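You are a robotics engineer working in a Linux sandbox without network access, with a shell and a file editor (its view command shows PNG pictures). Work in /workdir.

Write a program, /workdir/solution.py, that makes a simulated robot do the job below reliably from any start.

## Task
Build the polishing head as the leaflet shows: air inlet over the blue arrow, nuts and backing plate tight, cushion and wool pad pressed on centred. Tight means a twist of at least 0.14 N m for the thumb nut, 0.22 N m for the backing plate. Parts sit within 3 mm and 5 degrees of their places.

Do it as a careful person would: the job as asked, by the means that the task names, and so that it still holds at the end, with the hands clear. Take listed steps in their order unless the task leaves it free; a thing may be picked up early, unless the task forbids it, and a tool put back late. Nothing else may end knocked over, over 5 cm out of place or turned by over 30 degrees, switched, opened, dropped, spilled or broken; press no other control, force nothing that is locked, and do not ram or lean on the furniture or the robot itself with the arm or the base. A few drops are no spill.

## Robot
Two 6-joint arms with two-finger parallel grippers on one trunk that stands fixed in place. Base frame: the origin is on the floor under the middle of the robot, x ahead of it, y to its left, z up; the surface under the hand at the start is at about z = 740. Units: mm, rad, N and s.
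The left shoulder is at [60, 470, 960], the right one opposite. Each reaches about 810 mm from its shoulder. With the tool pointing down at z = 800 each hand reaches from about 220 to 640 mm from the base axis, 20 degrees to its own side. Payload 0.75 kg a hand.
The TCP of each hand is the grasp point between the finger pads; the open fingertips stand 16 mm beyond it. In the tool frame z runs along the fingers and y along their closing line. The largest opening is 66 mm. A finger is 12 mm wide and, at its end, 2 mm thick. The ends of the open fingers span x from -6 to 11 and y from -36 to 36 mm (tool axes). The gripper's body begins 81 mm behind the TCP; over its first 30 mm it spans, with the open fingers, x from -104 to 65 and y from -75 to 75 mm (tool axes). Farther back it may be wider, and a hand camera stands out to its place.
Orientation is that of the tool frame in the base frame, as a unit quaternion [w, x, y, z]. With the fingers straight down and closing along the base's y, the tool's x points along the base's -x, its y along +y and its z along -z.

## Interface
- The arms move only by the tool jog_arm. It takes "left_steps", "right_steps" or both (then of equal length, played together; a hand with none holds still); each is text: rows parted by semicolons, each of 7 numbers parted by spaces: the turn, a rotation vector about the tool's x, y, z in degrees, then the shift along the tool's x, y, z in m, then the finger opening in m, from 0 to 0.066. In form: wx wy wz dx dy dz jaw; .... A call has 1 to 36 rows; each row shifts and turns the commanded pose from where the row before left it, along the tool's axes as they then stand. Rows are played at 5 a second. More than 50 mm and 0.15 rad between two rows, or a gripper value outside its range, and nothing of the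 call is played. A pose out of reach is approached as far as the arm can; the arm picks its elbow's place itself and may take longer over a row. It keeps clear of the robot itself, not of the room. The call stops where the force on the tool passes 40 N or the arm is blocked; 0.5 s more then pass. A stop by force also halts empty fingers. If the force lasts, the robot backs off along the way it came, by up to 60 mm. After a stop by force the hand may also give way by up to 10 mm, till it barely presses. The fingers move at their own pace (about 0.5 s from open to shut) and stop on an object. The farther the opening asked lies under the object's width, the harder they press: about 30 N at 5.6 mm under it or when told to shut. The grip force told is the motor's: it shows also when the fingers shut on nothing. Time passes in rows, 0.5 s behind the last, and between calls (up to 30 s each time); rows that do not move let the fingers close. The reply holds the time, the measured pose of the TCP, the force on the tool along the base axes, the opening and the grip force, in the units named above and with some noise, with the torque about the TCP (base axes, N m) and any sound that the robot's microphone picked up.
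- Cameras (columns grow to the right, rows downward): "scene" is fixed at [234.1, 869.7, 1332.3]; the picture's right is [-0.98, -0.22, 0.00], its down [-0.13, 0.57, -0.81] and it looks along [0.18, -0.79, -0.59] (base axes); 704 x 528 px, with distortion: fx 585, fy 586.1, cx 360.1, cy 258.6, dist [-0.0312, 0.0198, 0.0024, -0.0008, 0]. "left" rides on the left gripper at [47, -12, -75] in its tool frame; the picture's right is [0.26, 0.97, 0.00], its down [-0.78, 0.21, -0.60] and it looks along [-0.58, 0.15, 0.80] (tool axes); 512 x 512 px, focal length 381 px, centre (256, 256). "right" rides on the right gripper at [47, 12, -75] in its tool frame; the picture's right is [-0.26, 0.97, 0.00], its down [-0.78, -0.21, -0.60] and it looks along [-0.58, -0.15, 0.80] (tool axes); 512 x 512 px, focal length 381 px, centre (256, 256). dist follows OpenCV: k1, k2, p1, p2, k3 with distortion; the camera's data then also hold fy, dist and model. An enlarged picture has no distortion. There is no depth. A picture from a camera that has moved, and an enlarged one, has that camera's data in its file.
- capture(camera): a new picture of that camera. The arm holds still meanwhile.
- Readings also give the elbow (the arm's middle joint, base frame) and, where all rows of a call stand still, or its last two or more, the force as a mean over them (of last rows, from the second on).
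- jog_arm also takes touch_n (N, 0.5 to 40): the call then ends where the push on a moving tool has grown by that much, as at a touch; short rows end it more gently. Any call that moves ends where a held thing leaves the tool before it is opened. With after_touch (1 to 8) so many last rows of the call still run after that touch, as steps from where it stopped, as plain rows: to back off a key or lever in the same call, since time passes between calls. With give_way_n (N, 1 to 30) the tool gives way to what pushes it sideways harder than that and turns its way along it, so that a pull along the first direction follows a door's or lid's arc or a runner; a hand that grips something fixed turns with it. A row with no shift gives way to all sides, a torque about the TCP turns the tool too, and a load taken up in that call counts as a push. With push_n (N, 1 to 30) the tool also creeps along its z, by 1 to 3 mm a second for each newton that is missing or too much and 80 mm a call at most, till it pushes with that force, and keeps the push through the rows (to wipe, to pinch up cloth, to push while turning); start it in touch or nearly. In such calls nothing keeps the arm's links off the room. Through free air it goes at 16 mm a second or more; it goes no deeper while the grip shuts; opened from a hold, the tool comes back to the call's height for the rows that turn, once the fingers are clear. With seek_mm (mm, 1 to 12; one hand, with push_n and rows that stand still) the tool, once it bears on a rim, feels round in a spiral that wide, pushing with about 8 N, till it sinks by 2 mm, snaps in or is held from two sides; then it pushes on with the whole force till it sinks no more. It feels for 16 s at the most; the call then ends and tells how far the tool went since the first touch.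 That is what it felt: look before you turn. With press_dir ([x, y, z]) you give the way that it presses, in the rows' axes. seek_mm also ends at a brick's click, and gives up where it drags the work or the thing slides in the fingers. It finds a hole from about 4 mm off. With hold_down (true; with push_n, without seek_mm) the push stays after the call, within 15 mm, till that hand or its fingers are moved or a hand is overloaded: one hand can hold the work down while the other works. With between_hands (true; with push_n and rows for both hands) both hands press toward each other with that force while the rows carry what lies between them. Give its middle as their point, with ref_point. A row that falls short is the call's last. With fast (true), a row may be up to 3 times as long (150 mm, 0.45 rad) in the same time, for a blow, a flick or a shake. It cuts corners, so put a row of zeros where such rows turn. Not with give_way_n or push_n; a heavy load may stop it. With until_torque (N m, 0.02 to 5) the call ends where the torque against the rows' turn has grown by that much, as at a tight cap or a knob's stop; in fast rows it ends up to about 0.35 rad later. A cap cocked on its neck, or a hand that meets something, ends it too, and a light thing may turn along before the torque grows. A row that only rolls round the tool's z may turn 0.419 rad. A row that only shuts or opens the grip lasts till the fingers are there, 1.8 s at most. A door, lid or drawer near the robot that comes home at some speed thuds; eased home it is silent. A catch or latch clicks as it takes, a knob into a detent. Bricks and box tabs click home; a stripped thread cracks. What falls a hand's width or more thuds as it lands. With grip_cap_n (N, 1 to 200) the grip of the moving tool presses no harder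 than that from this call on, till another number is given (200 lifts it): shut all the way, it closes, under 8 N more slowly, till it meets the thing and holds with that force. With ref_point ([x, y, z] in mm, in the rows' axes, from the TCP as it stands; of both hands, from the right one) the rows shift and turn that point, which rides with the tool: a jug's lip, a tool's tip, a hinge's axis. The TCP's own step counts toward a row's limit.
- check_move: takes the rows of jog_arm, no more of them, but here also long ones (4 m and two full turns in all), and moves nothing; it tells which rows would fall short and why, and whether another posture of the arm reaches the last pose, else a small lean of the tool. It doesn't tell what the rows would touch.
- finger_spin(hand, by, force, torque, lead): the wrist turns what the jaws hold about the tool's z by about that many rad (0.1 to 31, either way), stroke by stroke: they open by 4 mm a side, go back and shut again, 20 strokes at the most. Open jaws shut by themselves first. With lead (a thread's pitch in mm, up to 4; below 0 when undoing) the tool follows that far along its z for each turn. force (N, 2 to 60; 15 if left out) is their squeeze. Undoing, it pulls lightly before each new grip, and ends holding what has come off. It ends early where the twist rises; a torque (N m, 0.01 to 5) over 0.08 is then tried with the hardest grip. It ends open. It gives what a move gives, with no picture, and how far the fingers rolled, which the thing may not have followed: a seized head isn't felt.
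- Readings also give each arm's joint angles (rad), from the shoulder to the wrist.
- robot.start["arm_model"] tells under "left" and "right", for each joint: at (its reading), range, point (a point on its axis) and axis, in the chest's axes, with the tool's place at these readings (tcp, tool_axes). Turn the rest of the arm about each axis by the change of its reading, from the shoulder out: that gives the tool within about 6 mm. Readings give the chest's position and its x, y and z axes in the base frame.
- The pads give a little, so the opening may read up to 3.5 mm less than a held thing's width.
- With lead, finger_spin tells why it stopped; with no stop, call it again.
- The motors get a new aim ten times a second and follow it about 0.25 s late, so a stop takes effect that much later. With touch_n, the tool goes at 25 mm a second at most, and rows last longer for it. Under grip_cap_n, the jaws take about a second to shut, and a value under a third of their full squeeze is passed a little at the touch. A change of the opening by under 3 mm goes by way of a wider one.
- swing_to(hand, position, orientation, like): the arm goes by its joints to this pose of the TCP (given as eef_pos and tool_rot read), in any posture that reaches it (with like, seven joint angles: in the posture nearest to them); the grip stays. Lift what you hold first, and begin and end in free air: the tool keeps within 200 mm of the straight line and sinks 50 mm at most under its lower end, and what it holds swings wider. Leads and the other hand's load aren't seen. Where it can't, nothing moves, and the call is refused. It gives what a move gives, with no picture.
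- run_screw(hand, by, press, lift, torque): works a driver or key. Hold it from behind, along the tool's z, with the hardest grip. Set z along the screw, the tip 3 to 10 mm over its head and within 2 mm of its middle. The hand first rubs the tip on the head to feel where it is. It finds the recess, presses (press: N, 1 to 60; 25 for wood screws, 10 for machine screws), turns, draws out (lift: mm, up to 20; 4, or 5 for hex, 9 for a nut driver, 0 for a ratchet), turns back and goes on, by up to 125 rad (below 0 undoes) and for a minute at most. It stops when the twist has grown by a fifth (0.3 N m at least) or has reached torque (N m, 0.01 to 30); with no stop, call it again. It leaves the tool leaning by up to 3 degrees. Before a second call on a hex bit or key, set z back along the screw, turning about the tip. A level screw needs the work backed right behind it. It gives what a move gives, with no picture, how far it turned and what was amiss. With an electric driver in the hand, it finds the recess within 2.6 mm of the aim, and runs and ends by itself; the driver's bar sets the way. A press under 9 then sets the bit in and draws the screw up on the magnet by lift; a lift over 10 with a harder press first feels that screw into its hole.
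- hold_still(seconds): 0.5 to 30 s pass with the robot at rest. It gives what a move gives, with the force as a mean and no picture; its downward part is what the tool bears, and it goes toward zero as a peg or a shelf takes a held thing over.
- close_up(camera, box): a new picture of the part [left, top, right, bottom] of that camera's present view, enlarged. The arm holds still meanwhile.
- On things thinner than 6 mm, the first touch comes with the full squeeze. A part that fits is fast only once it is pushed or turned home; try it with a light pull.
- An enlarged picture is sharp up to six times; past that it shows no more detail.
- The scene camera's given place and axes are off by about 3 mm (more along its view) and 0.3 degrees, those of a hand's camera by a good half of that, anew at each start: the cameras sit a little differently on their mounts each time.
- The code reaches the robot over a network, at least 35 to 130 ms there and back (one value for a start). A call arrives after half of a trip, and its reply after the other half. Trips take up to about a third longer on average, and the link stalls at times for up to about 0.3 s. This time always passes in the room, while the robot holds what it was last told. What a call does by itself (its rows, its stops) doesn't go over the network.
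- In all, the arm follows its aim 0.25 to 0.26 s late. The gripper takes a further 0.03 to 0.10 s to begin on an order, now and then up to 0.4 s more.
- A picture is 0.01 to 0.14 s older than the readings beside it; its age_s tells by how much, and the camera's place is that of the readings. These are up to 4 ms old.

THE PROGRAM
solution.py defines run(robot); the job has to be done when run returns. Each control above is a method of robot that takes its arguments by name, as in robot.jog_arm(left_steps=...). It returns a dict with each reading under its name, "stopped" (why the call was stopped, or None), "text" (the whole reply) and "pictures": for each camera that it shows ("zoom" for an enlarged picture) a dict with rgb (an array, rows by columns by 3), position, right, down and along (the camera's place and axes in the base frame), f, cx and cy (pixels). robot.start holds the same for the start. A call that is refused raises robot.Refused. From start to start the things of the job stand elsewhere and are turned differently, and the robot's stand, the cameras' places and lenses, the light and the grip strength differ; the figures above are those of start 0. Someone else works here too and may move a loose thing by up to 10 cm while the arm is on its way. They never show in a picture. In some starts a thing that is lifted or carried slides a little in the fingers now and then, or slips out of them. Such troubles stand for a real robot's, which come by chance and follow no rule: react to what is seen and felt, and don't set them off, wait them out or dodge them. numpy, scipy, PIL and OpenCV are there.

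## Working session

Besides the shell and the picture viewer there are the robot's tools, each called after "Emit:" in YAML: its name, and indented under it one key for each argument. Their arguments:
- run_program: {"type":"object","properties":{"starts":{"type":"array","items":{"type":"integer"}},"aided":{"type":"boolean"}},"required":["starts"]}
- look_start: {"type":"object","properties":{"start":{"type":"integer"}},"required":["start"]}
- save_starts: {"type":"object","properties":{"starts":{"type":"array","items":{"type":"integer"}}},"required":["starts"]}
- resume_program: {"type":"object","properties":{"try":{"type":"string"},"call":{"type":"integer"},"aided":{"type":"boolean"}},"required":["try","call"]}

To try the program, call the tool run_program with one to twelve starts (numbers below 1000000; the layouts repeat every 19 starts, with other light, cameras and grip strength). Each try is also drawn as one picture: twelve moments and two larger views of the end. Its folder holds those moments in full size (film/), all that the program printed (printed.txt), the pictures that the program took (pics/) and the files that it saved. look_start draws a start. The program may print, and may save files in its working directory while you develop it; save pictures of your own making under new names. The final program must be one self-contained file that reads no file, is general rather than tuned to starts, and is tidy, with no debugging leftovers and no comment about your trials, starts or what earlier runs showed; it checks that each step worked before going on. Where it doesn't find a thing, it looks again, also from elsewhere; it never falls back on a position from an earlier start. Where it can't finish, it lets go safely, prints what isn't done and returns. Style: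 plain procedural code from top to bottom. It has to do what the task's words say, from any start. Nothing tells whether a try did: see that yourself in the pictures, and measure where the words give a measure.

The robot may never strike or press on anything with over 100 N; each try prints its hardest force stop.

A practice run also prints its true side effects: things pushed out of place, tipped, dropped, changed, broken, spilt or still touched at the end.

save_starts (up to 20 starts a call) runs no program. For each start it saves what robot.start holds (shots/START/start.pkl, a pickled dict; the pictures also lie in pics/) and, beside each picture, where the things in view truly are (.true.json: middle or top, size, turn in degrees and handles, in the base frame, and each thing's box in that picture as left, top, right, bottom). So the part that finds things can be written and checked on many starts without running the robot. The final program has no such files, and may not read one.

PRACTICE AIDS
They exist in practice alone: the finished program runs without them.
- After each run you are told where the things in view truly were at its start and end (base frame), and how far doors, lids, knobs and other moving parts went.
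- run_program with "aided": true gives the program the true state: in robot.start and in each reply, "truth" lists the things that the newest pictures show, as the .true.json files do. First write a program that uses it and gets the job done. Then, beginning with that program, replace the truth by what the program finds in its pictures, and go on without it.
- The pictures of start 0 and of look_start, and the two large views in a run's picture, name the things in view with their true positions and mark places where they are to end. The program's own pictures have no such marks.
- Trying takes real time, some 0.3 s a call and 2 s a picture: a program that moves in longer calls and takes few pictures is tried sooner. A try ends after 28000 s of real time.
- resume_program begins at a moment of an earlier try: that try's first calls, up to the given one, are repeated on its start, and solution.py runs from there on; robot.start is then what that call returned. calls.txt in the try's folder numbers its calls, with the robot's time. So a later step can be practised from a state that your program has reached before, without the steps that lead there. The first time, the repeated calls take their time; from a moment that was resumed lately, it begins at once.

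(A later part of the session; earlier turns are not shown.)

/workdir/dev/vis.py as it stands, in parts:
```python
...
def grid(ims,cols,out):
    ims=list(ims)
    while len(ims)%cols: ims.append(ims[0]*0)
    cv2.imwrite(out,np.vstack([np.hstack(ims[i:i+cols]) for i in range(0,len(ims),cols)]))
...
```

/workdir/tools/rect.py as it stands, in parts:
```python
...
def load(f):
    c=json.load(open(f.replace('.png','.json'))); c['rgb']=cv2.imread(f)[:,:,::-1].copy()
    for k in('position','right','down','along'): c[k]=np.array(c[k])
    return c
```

```bash
cd /workdir/dev; cat models0.py models1.py arm.py
```

```text
STUDS = ring(40, 3)
FD=dict(top=17.,half=52.,bev=0.6,ph=20.8,tipx=-48.3,basex=-33.1,aw=7.5,bz=13.5,bin=53.,bout=64.1,b0=18.9,b1=44.1,sr=2.6,sx=58.3,base=64.5,basez=4.,studr=2.9,studz=86.5,studR=40.,base0=0.)
def flange_shape(d=FD):
    s=new_shape()
    add_prism(s,rounded(box(-47,47,-47,47),5),4,d['top']-d['bev'])
    add_square(s,d['half']-d['bev'],46,d['top'],16)
    add_square(s,d['half'],46,d['top']-d['bev'],16)
    add_square(s,d['ph'],17,d['top'],8)
    add_outline(s,[[d['tipx'],0],[d['basex'],-d['aw']],[d['basex'],d['aw']]],d['top'],8)
    b=d['base']
    add_prism(s,box(-b,b,-b,b),0,d['basez']); add_square(s,b,b,d['basez'],14); add_square(s,b,b,d['base0'],14)
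    for k in range(4):
        R=rot_z(90*k)
        for y0,y1 in((d['b0'],d['b1']),(-d['b1'],-d['b0'])):
            c=box(d['bin'],d['bout'],y0,y1)@R[:2,:2].T
            add_prism(s,c,d['basez'],d['bz']); add_outline(s,c,d['bz'],4); add_outline(s,c,d['basez'],3)
            add_circle(s,d['sr'],d['bz']+.1,8,pose(p=R@[d['sx'],(y0+y1)/2,0]))
    for c in ring(d['studR'],3):
        add_round(s,d['studr'],d['top'],d['studz']-1,12,shift(*c,0))
        add_circle(s,d['studr'],d['studz']-1,8,shift(*c,0))
    return s
def finger_shape(jaw):
    s=new_shape()
    for sg in(1,-1):
        add_solid(s,[[x,sg*(jaw/2+y),z] for x,y,z in [(-8,-1,18),(13,-1,18),(-8,4,18),(13,4,18),(-25,-1,-35),(27,-1,-35),(-25,26,-35),(27,26,-35)]])
        add_solid(s,[[x,sg*(jaw/2+y),z] for x in(-28,31) for y in(-1,30) for z in(-35,-90)])
    return s
SIDEWAYS = pose(rot([0, np.pi / 2, 0]))
MD=dict(fh=18.9,fz=6.1,br=22.45,bz=57.7,nr=11.5,nz=77.5,nb=1.,sr=3.95,sz=97.,tr=3.,iz=29.9,cr=7.1,cx=28.,ir=5.95,ix=39.85,f0=.3)
def motor_shape(d=MD):
    s=new_shape()
    add_prism(s,rounded(box(-d['fh']+3,d['fh']-3,-d['fh']+3,d['fh']-3),3),0,d['fz'])
    add_square(s,d['fh'],15,d['f0'],8); add_square(s,d['fh']-.3,15,d['fz'],12)
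    add_round(s,d['br'],d['fz'],d['bz'],20); add_circle(s,d['br'],d['bz'],48)
    add_round(s,d['nr'],d['bz'],d['nz']-d['nb'],8); add_circle(s,d['nr'],d['bz'],24); add_circle(s,d['nr'],d['nz']-d['nb'],32)
    add_round(s,d['sr'],d['nz'],d['sz']-.8,8); add_circle(s,d['tr'],d['sz'],12)
    I=shift(0,0,d['iz'])@SIDEWAYS
    add_round(s,d['cr'],21,d['cx'],3,I); add_circle(s,d['cr'],d['cx'],16,I)
    add_round(s,d['ir'],d['cx'],d['ix'],8,I); add_circle(s,d['ir'],d['ix'],20,I)
    return s
CD=dict(R=40.,cr=10.55,t=6.,hr=3.65,br=16.75,bz=18.9,ir=11.85,bev=.6)
def clamp_shape(d=CD):
    s=new_shape(); H=ring(d['R'],3)
    add_prism(s,rounded(H,d['cr']-.4),0,d['t'])
    for k in range(3):
        R=rot_z(120*k); C=pose(R)@shift(d['R'],0,0)
        for z,r in((0,d['cr']),(d['t'],d['cr']-d['bev'])):
            add_line(s,R@[-d['R']/2-r,-34.6,z],R@[-d['R']/2-r,34.6,z],22)
            add_circle(s,r-.15,z,8,C,(-60,60))
        add_circle(s,d['hr'],d['t'],12,C)
    add_round(s,d['br'],d['t'],d['bz'],4); add_circle(s,d['br'],d['t'],32); add_circle(s,d['br']-d['bev']/2,d['bz'],40); add_circle(s,d['ir'],d['bz'],32)
    return s
GD=dict(r=29.,z0=5.,z=17.,ri=26.4,hr=4.5,hz=2.5)
def guard_shape(d=GD):
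    s=new_shape()
    add_round(s,d['r'],d['z0'],d['z'],5); add_circle(s,d['r'],d['z'],64); add_circle(s,d['ri'],d['z'],64); add_circle(s,d['r'],d['z0'],64)
    return s
ND=dict(r=9.9,z=14.,b=.7,hr=3.3,b0=4.)
def nut_shape(d=ND):
    s=new_shape()
    add_round(s,d['r'],d['b0'],d['z']-d['b'],10); add_circle(s,d['r']-d['b'],d['z'],40); add_circle(s,d['r'],d['b0'],40); add_circle(s,d['hr'],d['z'],20)
    return s
PD=dict(r=25.7,z=30.,z0=18.8,b=.7,sr=10.5)
def plate_shape(d=PD):
    s=new_shape()
    add_round(s,d['r'],d['z0'],d['z']-d['b'],6); add_circle(s,d['r']-d['b'],d['z'],72); add_circle(s,d['r'],d['z0'],72)
    add_round(s,d['sr'],0,d['z0'],6); add_circle(s,d['sr'],0,24)
    return s
UD=dict(r=26.,z=12.,b=.55,z0=1.1)
def cushion_shape(d=UD):
    s=new_shape()
    add_round(s,d['r'],d['z0'],d['z']-d['b'],6); add_circle(s,d['r']-d['b'],d['z'],72); add_circle(s,d['r'],d['z0'],72)
    return s

GF=dict(xa=-1.45,xb=8.9,t=2.,sa=.352,sb=.28,ox=.28,oy=.5,gap=-.1,lean=.095,zt=16.,xo=8.9)
def fingers(d=GF,jaw=66):
    s=new_shape()
    for sg in(1,-1):
        y=jaw/2+d['gap']; L=48; zt=d['zt']
        a0,b0,o0=[d['xa'],sg*y,zt],[d['xb'],sg*y,zt],[d['xo'],sg*(y+d['t']),zt]
        a1,b1,o1=[d['xa']-L*d['sa'],sg*(y+L*d['lean']),zt-L],[d['xb']+L*d['sb'],sg*(y+L*d['lean']),zt-L],[d['xo']+L*d['ox'],sg*(y+d['t']+L*d['oy']),zt-L]
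        add_line(s,a0,b0,12); add_line(s,a0,a1,24); add_line(s,b0,b1,24); add_line(s,o0,o1,24); add_line(s,b0,o0,4)
        add_solid(s,[a0,b0,o0,a1,b1,o1,[a0[0],o0[1],zt],[a1[0],o1[1],zt-L]])
    return s

# ---------------------------------------------------------------- arm model
# Poses are true ones in the base frame unless they are called "read".
# The error terms are: 6 joint offsets (degrees), a twist of the tool,
# 3 sags under the arm's weight, and a shift of the shoulder.

ERROR_MEAN = np.r_[np.zeros(12), 0.7, 0.55, 0.15, np.zeros(3)]
ERROR_SIGMA = np.r_[[2.5] * 6, [2.5] * 3, [0.3] * 3, 0.3, 0.3, 0.1, 6, 6, 3]
JOINTS = [0, 1, 3, 4, 5, 6]
HANDS = ('left', 'right')
TIP = np.array([3.7, 0, 16])  # between the ends of the fingers, in the tool frame
world = {}
arms = {}


def forward(hand, q):
    """Tool pose by the arm model, with each joint's point and axis."""
    arm, T, joints = arms[hand], shift(*world['chest']), []
    for point, axis, angle in zip(arm['points'], arm['axes'], q - arm['at']):
        joints.append((apply(T, point), T[:3, :3] @ axis))
        R = cv2.Rodrigues(axis * angle)[0]
        T = T @ pose(R, point - R @ point)
    return T @ arm['tool'], np.array(joints)


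def jacobian(T, joints):
    return np.c_[np.cross(joints[:, 1], T[:3, 3] - joints[:, 0]), joints[:, 1]].T


def inverse(hand, goal, q):
    for _ in range(30):
        T, joints = forward(hand, q)
        miss = np.r_[goal[:3, 3] - T[:3, 3], 200 * rotvec(goal[:3, :3] @ T[:3, :3].T)]
        if norm(miss) < 0.01:
            break
        J = jacobian(T, joints) * np.c_[[1, 1, 1, 200, 200, 200]]
        step = np.linalg.solve(J.T @ J + 4 * np.eye(6), J.T @ miss)
        q = q + step * min(1, 0.3 / np.abs(step).max())
        q[2] = max(q[2], arms[hand]['straight'] + 0.05)
    return q


def joint_errors(T, joints, error):
    levers = (np.cross(apply(T, [-12, 0, -110]) - joints[:, 0], -UP) * joints[:, 1]).sum(axis=1)
    return np.radians(error[:6] + np.r_[0, error[12:15] / [500, 300, 30], 0, 0] * levers)


def true_from_read(hand, read, q, error):
    T, joints = forward(hand, q)
    bent = forward(hand, q + joint_errors(T, joints, error))[0]
    return shift(*error[15:]) @ bent @ inv(T) @ read @ twist(error[6:12])


def joints_for(hand, goal, q):
    """The joint readings at which the tool truly is at goal."""
    error = arms[hand]['error']
    q = inverse(hand, shift(*-error[15:]) @ goal @ inv(twist(error[6:12])), q)
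    return q - joint_errors(*forward(hand, q), error)


def reading(name, hand):
    return world['reply'][hand + '_' + name]


def read_pose(hand):
    w, x, y, z = reading('tool_rot', hand)
    return pose(Rotation.from_quat([x, y, z, w]).as_matrix(), reading('eef_pos', hand))


def read_joints(hand):
    return inverse(hand, read_pose(hand), np.array(reading('joint angles', hand))[JOINTS])


def tool_pose(hand):
    return true_from_read(hand, read_pose(hand), read_joints(hand), arms[hand]['error'])


def camera_pose(hand):
    return tool_pose(hand) @ arms[hand]['eye']


def picture_pose(pic):
    U, _, V = np.linalg.svd(np.c_[pic['right'], pic['down'], pic['along']])
    return pose(U @ V, pic['position'])


def set_up(robot):
    world.update(robot=robot, reply=robot.start, chest=np.array(robot.start['chest position']))
    for hand, side in zip(HANDS, (1, -1)):
        model = robot.start['arm_model'][hand]
        points, at = np.array(model['point'])[JOINTS], np.array(model['at'])[JOINTS]
        U, _, V = np.linalg.svd(np.array(model['tool_axes']).T)
        bend = np.arccos(unit(points[2] - points[1]) @ unit(points[4] - points[2]))
        arms[hand] = {'points': points, 'axes': unit(np.array(model['axis'])[JOINTS]), 'at': at,
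                      'tool': pose(U @ V, model['tcp']), 'straight': at[2] - bend, 'side': side,
                      'shoulder': points[1] + world['chest'], 'error': ERROR_MEAN.copy(),
                      'jaw': 66.0, 'views': [], 'held': None}
        arms[hand]['eye'] = inv(read_pose(hand)) @ picture_pose(robot.start['pictures'][hand])
        arms[hand].update(aim=read_joints(hand), want=read_joints(hand), goal=tool_pose(hand),
                          trim=np.zeros(6), way=np.zeros(6), load=np.zeros(6), friction=np.zeros(6))


def tool_at(p, azimuth, tilt):
    """Tool pose with level fingers that lean by tilt towards the azimuth."""
    return pose(rot_z(azimuth) @ rot([0, np.pi - np.radians(tilt), 0]), p)


def outward(hand, p):
    return heading(np.asarray(p)[:2] - arms[hand]['shoulder'][:2])


def stretch(hand, T):
    """Distance from the shoulder to the wrist."""
    return norm(apply(T, [0, 0, -200]) - arms[hand]['shoulder'])


# ---------------------------------------------------------------- moving

def call(name, **arguments):
    reply = getattr(world['robot'], name)(**arguments)
    if 'left_eef_pos' in reply:
        world['reply'] = reply
    return reply


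def send(hand, aims, **options):
    """Send the motors' aim through these joint angles; tells why it was stopped, if it was."""
    arm = arms[hand]
    for first in range(0, len(aims), 36):
        rows = []
        for q in aims[first:first + 36]:
            step = untwist(inv(forward(hand, arm['aim'])[0]) @ forward(hand, q)[0])
            rows.append(' '.join('%.6f' % v for v in (*step[3:], *step[:3] / 1000, arm['jaw'] / 1000)))
            arm['aim'] = q
        stopped = call('jog_arm', **{hand + '_steps': ';'.join(rows)}, **options)['stopped']
        if stopped:
            arm.update(aim=read_joints(hand), want=read_joints(hand), goal=tool_pose(hand),
                       trim=np.zeros(6), way=np.zeros(6), load=np.zeros(6))
            return stopped
    return None


def aim_for(hand, q):
    """The aim that brings the joints to q: it leads by their friction and by the load."""
    arm = arms[hand]
    lever = norm(forward(hand, q)[0][:2, 3] - arm['shoulder'][:2]) / 550
    friction = arm['friction'] * [1, min(1.1, 0.25 + 0.75 * lever), 1, 1, 1, 1]
    return q + arm['trim'] + arm['way'] * friction + arm['load']


def follow(hand, poses, jaw=None, **options):
    arm, aims = arms[hand], []
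    arm['jaw'] = arm['jaw'] if jaw is None else float(np.clip(jaw, 0, 66))
    for T in poses:
        q = joints_for(hand, T, arm['want'])
        arm['way'] = np.where(np.abs(q - arm['want']) > 0.001, np.sign(q - arm['want']), arm['way'])
        arm.update(want=q, goal=T)
        aims.append(aim_for(hand, q))
    return send(hand, aims, **options)


def between(A, B, step):
    turn = rotvec(B[:3, :3] @ A[:3, :3].T)
    n = int(max(norm(B[:3, 3] - A[:3, 3]) / step, norm(turn) / min(0.09, step / 150))) + 1
    return [pose(rot(turn * k / n) @ A[:3, :3], A[:3, 3] + (B[:3, 3] - A[:3, 3]) * k / n)
            for k in range(1, n + 1)]


def move(hand, goal, jaw=None, step=25, **options):
    """A straight move that slows down at its end."""
    poses = [arms[hand]['goal']] + between(arms[hand]['goal'], goal, step)
    return follow(hand, poses[1:-1] + between(poses[-2], goal, step / 3), jaw, **options)


def miss(hand, point):
    """Shift of a point of the tool (mm) and turn (degrees) still wanted, in base axes."""
    T, goal = tool_pose(hand), arms[hand]['goal']
    return np.r_[apply(goal, point) - apply(T, point), np.degrees(rotvec(goal[:3, :3] @ T[:3, :3].T))]


def trim(hand, point, error):
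    """Change the aim to take out this error, sparing the joints that stick most."""
    arm = arms[hand]
    T, joints = forward(hand, read_joints(hand))
    scale = np.array([0.15, 0.15, 0.7, 0.35, 0.35, 0.35])
    J = jacobian(T @ shift(*point), joints) * np.c_[[1, 1, 1, 57.3, 57.3, 57.3]] / scale[:, None]
    freedom = np.array([4, 5, 8, 10, 10, 20]) * 1e-3
    for _ in range(2):
        dq = np.linalg.solve(J.T @ J + np.diag(freedom ** -2.0), J.T @ (error / scale))
        stuck = (dq * arm['way'] < 0) & (np.abs(dq) < 0.3 * arm['friction'])
        freedom[stuck] = 1e-6
    arm['way'] = np.where(np.abs(dq) > 0.0005, np.sign(dq), arm['way'])
    arm['trim'] = np.clip(arm['trim'] + 0.8 * dq, -0.06, 0.06)


def settle(hand, point=TIP, side=0.4, height=0.8, turn=0.8, tries=8):
    """Work the tool onto its goal in free air."""
    for _ in range(tries):
        error = miss(hand, point)
        if norm(error[:2]) < side and abs(error[2]) < height and norm(error[3:]) < turn:
            return True
        trim(hand, point, error)
        send(hand, [aim_for(hand, arms[hand]['want'])] * 2)
    return False


def measure_friction(hand):
    """Swing each joint to and fro a little and see how far it trails."""
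    arm, lags = arms[hand], []
    middle = arm['want']
    for way in (-1, 1, -1, 1, -1):
        send(hand, [middle + way * 0.03 * k for k in (0.2, 0.5, 0.7, 0.85, 1, 1)])
        lags.append(arm['aim'] - read_joints(hand))
    ahead, back = np.mean(lags[1::2], axis=0), np.mean(lags[2::2], axis=0)
    lever = norm(arm['goal'][:2, 3] - arm['shoulder'][:2]) / 550
    friction = np.maximum(ahead - back, 0) / 2 / [1, min(1.1, 0.25 + 0.75 * lever), 1, 1, 1, 1]
    arm.update(friction=0.85 * friction, trim=(ahead + back) / 2, way=np.ones(6))
    follow(hand, [arm['goal']] * 2)


def picture(hand):
    return call('capture', camera=hand)['pictures'][hand]


def enlarged(camera, pic, P, pad=12, least=86):
    """A close-up round the points P (camera frame), given a plain picture's data."""
    u = pixels(pic, P)
    h, w = pic['rgb'].shape[:2]
    low, high = np.clip(u.min(axis=0) - pad, 0, [w, h]), np.clip(u.max(axis=0) + pad, 0, [w, h])
    size = np.clip(((high - low) / [w, h]).max(), least / 512, 1) * np.array([w, h])
    corner = np.clip((low + high - size) / 2, 0, [w, h] - size)
    return call('close_up', camera=camera, box=[int(v) for v in (*corner, *(corner + size))])['pictures']['zoom']


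# ---------------------------------------------------------------- calibration

def calibrate(hand):
    """Fit the arm's error terms to all its views of the mounting flange."""
    arm = arms[hand]

    def misses(error):
        out = [(error - ERROR_MEAN) / ERROR_SIGMA]
        for read, q, seen in arm['views']:
            out.append(untwist(inv(true_from_read(hand, read, q, error)) @ seen) / ([0.7] * 3 + [0.15] * 3))
        return np.concatenate(out)

    arm['error'] = least_squares(misses, arm['error'], loss='soft_l1', f_scale=2.0, max_nfev=12).x
```

```bash
cd /workdir/dev; cat e3.py e5.py vis.py; cat ../tools/mont.py ../tools/rect.py
```

```text
DATA=[]
def truth_pose(t):
    p=np.array([*t['centre'][:2],740.]); a=0
    if t['name']=='air motor': a=t['yaw']-90; p-=rot_z(a)@[8.5,0,0]
    if t['name']=='clamp flange': a=t['yaw']+90; p-=rot_z(a)@[10,0,0]
    return pose(rot_z(a),p)
def view_pose(hand,p,az,tilt,d):
    T=tool_at([0,0,0],az,tilt); C=T@arms[hand]['eye']
    T[:3,3]=p-C[:3,3]-C[:3,:3]@unit([0,-.15,1])*d
    return T
def calib(h,W):
    G=[(flange_shape(),np.eye(4))]
    for daz,tilt,d in((0,10,330),(-50,0,300),(-60,25,260),(0,25,260),(60,25,260),(50,0,300),(0,-10,250),(0,0,230)):
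        T=view_pose(h,apply(W,[0,0,30]),outward(h,W[:3,3])+daz,tilt,d); T[2,3]=max(T[2,3],885)
        if stretch(h,T)>592: continue
        move(h,T); call('hold_still',seconds=0.5); pic=picture(h); first=len(arms[h]['views'])<1
        bl=[(finger_shape(66),inv(arms[h]['eye']))]
        f=fit_pose(pic,G,inv(camera_pose(h))@W,[50,50,50,8,8,8],bl,reach=40 if first else 15,trials=[(0,0,z,0,0,a) for a in(-6,-3,0,3,6) for z in(-10,10)] if first else [(0,)*6],keep=3)
        z=enlarged(h,pic,apply(f['pose'],[[x,y,z] for x in(-65,65) for y in(-65,65) for z in(0,60)]),0)
        f=fit_pose(z,G,f['pose'],[50,50,50,8,8,8],bl,reach=0)
        seen=W@inv(f['pose'])@inv(arms[h]['eye'])
        print('%.2f'%f['score'],untwist(inv(tool_pose(h))@seen))
        DATA.append(('flange',z,f['pose'],h,arms[h]['eye'])); arms[h]['views'].append((read_pose(h),read_joints(h),seen)); calibrate(h)
    print(arms[h]['error'])
def run(robot):
    set_up(robot)
    TR=robot.start['truth']
    F=[t for t in TR if t['name']=='mounting flange'][0]['centre']; W=shift(F[0],F[1],740)
    h='left' if F[1]>0 else 'right'; o='right' if h=='left' else 'left'
    move(o,tool_at([250,arms[o]['side']*650,1020],arms[o]['side']*40,0))
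    calib(h,W)
    seen=set()
    for t in TR:
        if t['name'] in seen or t['name'] in('leaflet','mounting flange'): continue
        P=truth_pose(t); c=apply(P,[0,0,t['size'][2]/2]); n=0
        for daz,tilt,d in((0,0,170),(-70,0,170),(-60,25,190),(0,30,190),(60,25,190),(70,0,170),(0,-15,170),(0,12,150)):
            T=view_pose(h,c,outward(h,c)+daz,tilt,d+(40 if t['name']=='air motor' else 0)); 
            while T[2,3]<870: T[:3,3]+=5*unit(apply(T@arms[h]['eye'],[0,0,0])-c)
            if stretch(h,T)>592 or stretch(h,T)<200 or T[0,3]>560: continue
            move(h,T); call('hold_still',seconds=0.5); pic=picture(h); A=inv(camera_pose(h))@P; r=t['size'][0]/2+4
            z=enlarged(h,pic,apply(A,[[x,y,z] for x,y in ring(r*1.25,8) for z in(0,t['size'][2])]),0)
            DATA.append((t['name'],z,A,h,arms[h]['eye'])); n+=1
        if n: seen.add(t['name'])
    move(h,tool_at([400,arms[h]['side']*250,900],outward(h,[400,arms[h]['side']*250]),10))
    for jaw in(66,50,35,20,8):
        play(h,[arms[h]['aim']]*4,jaw); DATA.append(('finger',picture(h),reading('grip_width',h),h,arms[h]['eye']))
    for d in DATA:
        for k in('features','oriented','cell'): d[1].pop(k,None)
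    pickle.dump(DATA,open('data.pkl','wb'))
def run(robot):
    set_up(robot); h='left'; out=[]; rng=np.random.default_rng(0)
    p=[450,200,930]; move(h,tool_at(p,outward(h,p),10)); measure_friction(h); print(arms[h]['friction']*1e3,arms[h]['trim']*1e3)
    for p,tilt in(([470,200,900],0),([530,120,900],0),([530,20,900],28),([470,50,900],15),([350,300,900],0),([520,70,900],20)):
        T=tool_at(p,outward(h,p)+rng.uniform(-20,20),tilt)
        move(h,shift(0,0,25)@T); move(h,T,step=10); e0=miss(h,TIP); t=world['reply']['t']
        ok=settle(h); s='%s %s %.1f %s'%(e0,ok,world['reply']['t']-t,miss(h,TIP)[:3])
        E=[]
        for k in range(1,9):
            e=miss(h,TIP); trim(h,TIP,e*[1,1,.5,1,1,1]); follow(h,[shift(0,0,-2*k)@T]); E.append(miss(h,TIP))
        E=np.array(E); print(s,'|',np.linalg.norm(E[:,:2],axis=1).round(1),E[:,2].round(1))
        move(h,shift(0,0,25)@T)
import sys,json,pickle,glob
from scipy.spatial import ConvexHull
for f in('geo','shapes','fit','models0','kin0','models1'): exec(open('/workdir/dev/%s.py'%f).read())
sys.path.insert(0,'/workdir/tools')
from mont import mont
from rect import load
np.set_printoptions(precision=2,suppress=True,linewidth=200)
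def cam_pose(c):
    U,_,V=np.linalg.svd(np.c_[c['right'],c['down'],c['along']]); return pose(U@V,c['position'])
def read_pose(h,r):
    q=r[h+'_tool_rot']; return pose(Rotation.from_quat([q[1],q[2],q[3],q[0]]).as_matrix(),r[h+'_eef_pos'])
def mount(h):
    s=-1 if h=='left' else 1
    z=unit([-47,-s*12.,65]); x=unit([-s*12,47.,0]); return pose(np.c_[x,np.cross(z,x),z],[47,s*12,-75])
def overlay(pic,group,T,blockers=(),k=2,crop=True,im=None):
    if im is None: im=cv2.resize((255*(pic['rgb'][:,:,::-1]/255.)**.7).astype(np.uint8),None,fx=k,fy=k,interpolation=cv2.INTER_CUBIC)
    P,D=edge_samples(group,T); ok=in_view(pic,group,T,P,blockers)
    u=(pixels(pic,apply(T,P[ok]))+.5)*k-.5
    for p in u: cv2.circle(im,(int(p[0]*16),int(p[1]*16)),14,(0,255,0),-1,cv2.LINE_AA,4)
    if crop and len(u):
        c=(u.min(0)+u.max(0))/2; h=(u.max(0)-u.min(0)).max()/2+15*k
        im=cv2.getRectSubPix(im,(int(2*h),int(2*h)),tuple(c))
    return im
def plot(xs,ys,title='',w=300,h=240,line=False):
    im=np.full((h,w,3),255,np.uint8); xs=[np.array(x,float) for x in xs]; ys=[np.array(y,float) for y in ys]
    X=np.concatenate(xs);Y=np.concatenate(ys); x0,x1,y0,y1=X.min(),X.max()+1e-9,Y.min(),Y.max()+1e-9
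    f=lambda x,y:(int(35+(x-x0)/(x1-x0)*(w-45)),int(h-20-(y-y0)/(y1-y0)*(h-40)))
    if x0<0<x1: cv2.line(im,f(0,y0),f(0,y1),(200,200,200))
    if y0<0<y1: cv2.line(im,f(x0,0),f(x1,0),(200,200,200))
    for x,y,c in zip(xs,ys,[(200,0,0),(0,140,0),(0,0,220),(0,0,0),(200,0,200),(0,160,220)]):
        for i,(a,b) in enumerate(zip(x,y)):
            cv2.circle(im,f(a,b),2,c,-1)
            if line and i: cv2.line(im,f(a,b),f(x[i-1],y[i-1]),c)
    for t,p in((title,(50,12)),('%.4g'%y1,(0,24)),('%.4g'%y0,(0,h-20)),('%.4g'%x0,(30,h-5)),('%.4g'%x1,(w-45,h-5))): cv2.putText(im,t,p,0,.38,(0,0,0))
    return im
def grid(ims,cols,out):
    ims=list(ims)
    while len(ims)%cols: ims.append(ims[0]*0)
    cv2.imwrite(out,np.vstack([np.hstack(ims[i:i+cols]) for i in range(0,len(ims),cols)]))
def adjust(maker,d,free,views,reaches=(3,3,2,2,1.5,1.5),sig=None):
    """views: list of [pic,T,blockers(,prior,sigma)]; fits the dims in free and the poses."""
    d=dict(d); d0=dict(d)
    for reach in reaches:
        G=[(maker(d),np.eye(4))]; Gs=[[(maker({**d,k:d[k]+.01}),np.eye(4))] for k in free]
        H=np.eye(len(free))*.3; g=-.3*np.array([d[k]-d0[k] for k in free]); keep=[]
        for v in views:
            pic,T,bl=v[:3]; P,D=edge_samples(G,T); ok=in_view(pic,G,T,P,bl); P,D=P[ok],D[ok]
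            z=max(1,pic['f']/norm(T[:3,3])/4)
            u,n=image_normals(pic,T,P,D); off,w=match_edges(pic,u,n,reach*z)
            w=w/(1+(off/(reach*z/3))**2)/z**2
            A=np.stack([((pixels(pic,apply(T@twist(e),P))-u)*n).sum(1)/.01 for e in np.eye(6)*.01],1)
            B=np.stack([((pixels(pic,apply(T,edge_samples(g2,T)[0][ok]))-u)*n).sum(1)/.01 for g2 in Gs],1)
            AA=A.T@(w[:,None]*A)+np.eye(6)*1e-3; a=A.T@(w*off)
            if len(v)>3: AA+=np.diag(1/np.array(v[4],float)**2); a-=untwist(inv(v[3])@T)/np.array(v[4],float)**2
            AB=A.T@(w[:,None]*B); Ai=np.linalg.inv(AA)
            H+=B.T@(w[:,None]*B)-AB.T@Ai@AB; g+=B.T@(w*off)-AB.T@Ai@a; keep.append((Ai,a,AB))
        x=np.linalg.solve(H,g)
        for k,e in zip(free,x): d[k]+=e
        for v,(Ai,a,AB) in zip(views,keep): v[1]=v[1]@twist(Ai@(a-AB@x))
    print({k:round(float(d[k]),2) for k in free}); return d
import sys, cv2, numpy as np
def mont(files,out,cols=3,size=512,rot=False,label=True):
    ims=[]
    for f in files:
        im=cv2.imread(f) if isinstance(f,str) else f
        if rot: im=im[::-1,::-1]
        s=size/max(im.shape[:2]); im=cv2.resize(im,None,fx=s,fy=s,interpolation=cv2.INTER_AREA if s<1 else cv2.INTER_CUBIC)
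        c=np.zeros((size,size,3),np.uint8); c[:im.shape[0],:im.shape[1]]=im[:size,:size]
        if label and isinstance(f,str): cv2.putText(c,'/'.join(f.split('/')[-3:]).replace('/pics','').replace('.png',''),(3,12),0,0.4,(0,255,255),1)
        ims.append(c[:im.shape[0]] )
    h=max(i.shape[0] for i in ims)
    ims=[np.pad(i,((0,h-i.shape[0]),(0,0),(0,0))) for i in ims]
    while len(ims)%cols: ims.append(np.zeros_like(ims[0]))
    cv2.imwrite(out,np.vstack([np.hstack(ims[i:i+cols]) for i in range(0,len(ims),cols)]))
if __name__=='__main__':
    a=sys.argv[1:]
    rot='-r' in a
    a=[x for x in a if x!='-r']
    mont(a[3:],a[0],int(a[1]),int(a[2]),rot)
import numpy as np, cv2
def proj(c,P):
    d=np.asarray(P,float)-np.array(c['position']); z=d@np.array(c['along'])
    return np.stack([c['cx']+c['f']*(d@np.array(c['right']))/z,c['cy']+c['f']*(d@np.array(c['down']))/z],-1)
def rect(c,O,ex,ey,half,s,grid=10):
    n=int(2*half*s); g=(np.arange(n)-n/2)/s
    P=np.array(O)+g[None,:,None]*np.array(ex)-g[:,None,None]*np.array(ey)
    uv=proj(c,P).astype(np.float32)
    im=cv2.remap(c['rgb'][:,:,::-1].copy(),uv[...,0],uv[...,1],cv2.INTER_CUBIC)
    im=(255*(im/255.)**0.7).astype(np.uint8)
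    o=im.copy()
    for k in range(-int(half//grid),int(half//grid)+1):
        x=int(n/2+k*grid*s); cv2.line(o,(x,0),(x,n),(0,255,0),1); cv2.line(o,(0,x),(n,x),(0,255,0),1)
    im=cv2.addWeighted(im,.75,o,.25,0)
    for k in range(-int(half//grid),int(half//grid)+1):
        x=int(n/2+k*grid*s); cv2.putText(im,str(k*grid),(x,10),0,.35,(0,255,255)); cv2.putText(im,str(-k*grid),(0,x),0,.35,(0,255,255))
    return im
import json
def load(f):
    c=json.load(open(f.replace('.png','.json'))); c['rgb']=cv2.imread(f)[:,:,::-1].copy()
    for k in('position','right','down','along'): c[k]=np.array(c[k])
    return c
```

```bash
cd /workdir; ls start0 start0/pics shots/1 shots/1/pics runs/006_start2 | head -60; python3 - <<'E'
import json,glob
for s in range(19):
    names={}
    for f in glob.glob(f'shots/{s}/pics/*.true.json'):
        for t in json.load(open(f)) if isinstance(json.load(open(f)),list) else json.load(open(f)).get('things',[]):
            k=(t['name'],tuple(t.get('centre',t.get('top')))[:2])
            names[k]=t
    print(s,' | '.join('%s %d,%d'%(k[0].split()[-1][:5],*k[1]) for k in sorted(names)))
E
```

```text
runs/006_start2:
calls.txt
data.pkl
film
film.png
pics
printed.txt
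solution.py

shots/1:
pics
start.pkl

shots/1/pics:
000_left.json
000_left.png
000_left.true.json
000_right.json
000_right.png
000_right.true.json
000_scene.json
000_scene.png
000_scene.true.json

start0:
pics

start0/pics:
000_left.json
000_left.png
000_right.json
000_right.png
000_scene.json
000_scene.png
0 motor 595,296 | plate 477,-209 | flang 343,428 | cushi 590,-146 | flang 490,170 | pad 538,-5 | guard 317,284 | nut 304,158 | nut 366,161 | nut 440,11
1 motor 341,15 | plate 485,-306 | flang 329,203 | cushi 263,-196 | flang 490,-80 | pad 620,-163 | guard 586,220 | nut 458,-391 | nut 477,124 | nut 558,68
2 motor 491,-222 | plate 381,-124 | flang 638,165 | cushi 281,-135 | leafl 776,-164 | flang 490,-80 | pad 393,-380 | guard 454,194 | nut 350,-42 | nut 487,77 | nut 588,-179
3 motor 626,87 | plate 608,282 | flang 377,371 | cushi 522,-67 | flang 490,120 | pad 538,-182 | guard 741,380 | nut 298,-46 | nut 391,292 | nut 456,-220
4 motor 346,194 | plate 545,339 | flang 421,434 | cushi 573,3 | flang 490,170 | pad 472,-115 | guard 611,218 | nut 381,115 | nut 431,-15 | nut 567,81
5 motor 300,241 | plate 590,-204 | flang 313,72 | cushi 480,-454 | leafl 772,93 | flang 490,20 | pad 380,-105 | guard 457,356 | nut 522,-140 | nut 528,-93 | nut 568,-79
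6 motor 602,255 | plate 540,-252 | flang 454,395 | cushi 613,9 | flang 490,120 | pad 518,-167 | guard 338,227 | nut 344,52 | nut 379,-137 | nut 455,-68
7 motor 440,247 | plate 401,-34 | flang 457,417 | cushi 618,55 | flang 490,120 | pad 567,-179 | guard 578,407 | nut 310,237 | nut 522,-54 | nut 588,-19
8 motor 590,-59 | plate 534,209 | flang 663,388 | cushi 405,-37 | flang 490,70 | pad 303,-102 | guard 345,72 | nut 484,-111 | nut 493,-180 | nut 628,-203
9 motor 415,348 | plate 475,-18 | flang 609,176 | cushi 615,-127 | flang 490,120 | pad 505,-224 | guard 525,309 | nut 397,-28 | nut 507,241 | nut 608,76
10 motor 342,68 | plate 514,4 | flang 544,322 | cushi 506,-230 | leafl 780,204 | flang 490,120 | pad 440,-102 | guard 430,280 | nut 380,-189 | nut 512,-84 | nut 562,205
11 motor 361,54 | plate 618,141 | flang 605,258 | cushi 430,-125 | flang 490,70 | pad 561,-181 | guard 342,224 | nut 538,-64 | nut 556,167 | nut 590,74
12 motor 333,81 | plate 504,213 | flang 666,339 | cushi 629,105 | flang 490,70 | pad 562,-169 | guard 355,404 | nut 363,5 | nut 405,-178 | nut 440,-97
13 motor 425,283 | plate 454,202 | flang 549,404 | cushi 519,-126 | flang 490,20 | pad 515,-384 | guard 553,254 | nut 385,-157 | nut 514,-246 | nut 658,-145
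14 motor 355,127 | plate 551,-184 | flang 427,315 | cushi 448,-328 | flang 490,70 | pad 612,-284 | guard 593,197 | nut 380,-31 | nut 570,-93 | nut 573,-39
15 motor 481,286 | plate 376,77 | flang 507,424 | cushi 616,159 | flang 490,120 | pad 515,-151 | guard 339,175 | nut 396,-44 | nut 396,3 | nut 608,238
16 motor 640,243 | plate 502,44 | flang 526,147 | cushi 491,-336 | leafl 796,-179 | flang 490,-80 | pad 508,-242 | guard 645,99 | nut 381,-287 | nut 400,-171 | nut 407,49
17 motor 348,99 | plate 492,42 | flang 474,386 | cushi 618,75 | flang 490,170 | pad 491,-238 | guard 612,419 | nut 541,-62 | nut 553,56 | nut 587,321
18 motor 365,410 | plate 484,30 | flang 542,497 | cushi 375,47 | flang 490,170 | pad 531,-177 | guard 539,304 | nut 534,-106 | nut 607,-223 | nut 636,-93
```

View /workdir/start0/pics/000_scene.png

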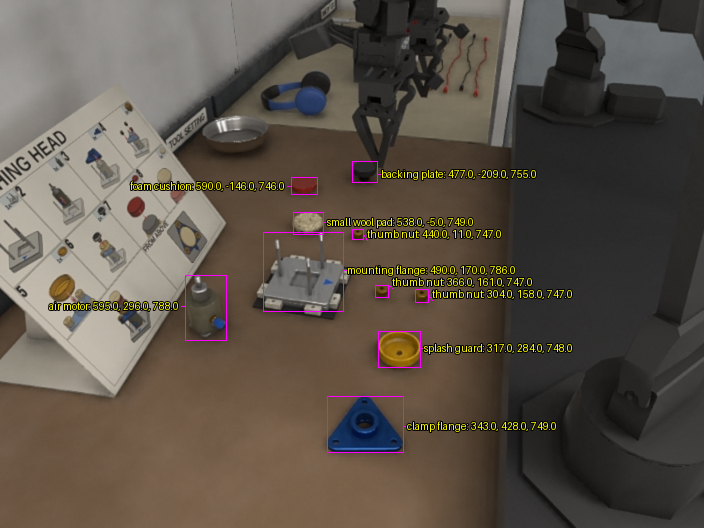

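```bash
cd /workdir/dev; cat > /tmp/a.py <<'E'
exec(open('/workdir/dev/vis.py').read())
ims=[]
for r in ('006_start2','006_start15'):
    D=pickle.load(open('/workdir/runs/%s/data.pkl'%r,'rb'))
    print(r,[(d[0]) for d in D if 'pad' in d[0]].__len__(),set(d[0] for d in D))
    for d in D:
        if 'pad' in d[0]: ims.append(cv2.resize(d[1]['rgb'][:,:,::-1],(384,384),interpolation=cv2.INTER_AREA))
    for d in D:
        if d[0]=='finger' and r=='006_start2': ims.append(cv2.resize((255*(d[1]['rgb'][:,:,::-1]/255.)**.6).astype(np.uint8),(384,384),interpolation=cv2.INTER_AREA))
grid(ims[:12],4,'/tmp/pad1.png')
s=pickle.load(open('/workdir/shots/1/start.pkl','rb'))
print(s['arm_model']['left']); print(s.keys())
E
python3 /tmp/a.py
```

```text
006_start2 7 {'finger', 'foam cushion', 'clamp flange', 'flange', 'air motor', 'splash guard', 'backing plate', 'thumb nut', 'small wool pad'}
006_start15 1 {'finger', 'foam cushion', 'clamp flange', 'flange', 'air motor', 'splash guard', 'backing plate', 'thumb nut', 'small wool pad'}
{'at': [1.0472, 0.20106, 0.0, 1.30114, -0.00035, 1.65632, 1.04406], 'range': [[-3.05433, 3.05433], [-1.81514, 1.22173], [0.0, 0.0], [0.03491, 3.10669], [-3.05433, 3.05433], [-1.8326, 2.19911], [-3.05433, 3.05433]], 'point': [[60.0, 470.0, -48.1], [60.0, 470.0, 0.0], [60.0, 470.0, 0.0], [119.1, 367.6, 282.1], [218.9, 194.8, 295.7], [268.8, 108.4, 302.6], [267.9, 109.9, 197.9]], 'axis': [[0.0, 0.0, -1.0], [0.866, 0.5, 0.0], [0.0, 0.0, 0.0], [0.866, 0.5, 0.0], [-0.4989, 0.864, -0.0685], [0.866, 0.5, 0.0003], [0.0083, -0.0149, 0.9999]], 'slides': [False, False, False, False, False, False, False], 'tcp': [267.2, 111.4, 102.9], 'tool_axes': [[-1.0, 0.0022, 0.0075], [0.0023, 0.9999, 0.0149], [-0.0075, 0.0149, -0.9999]]}
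dict_keys(['stopped', 'text', 't', 'left_eef_pos', 'left_tool_rot', 'left_force', 'left_torque', 'left_grip_width', 'left_gripper_force', 'left_joint angles', 'left_elbow', 'right_eef_pos', 'right_tool_rot', 'right_force', 'right_torque', 'right_grip_width', 'right_gripper_force', 'right_joint angles', 'right_elbow', 'chest position', 'chest axes', 'pictures', 'arm_model'])
```

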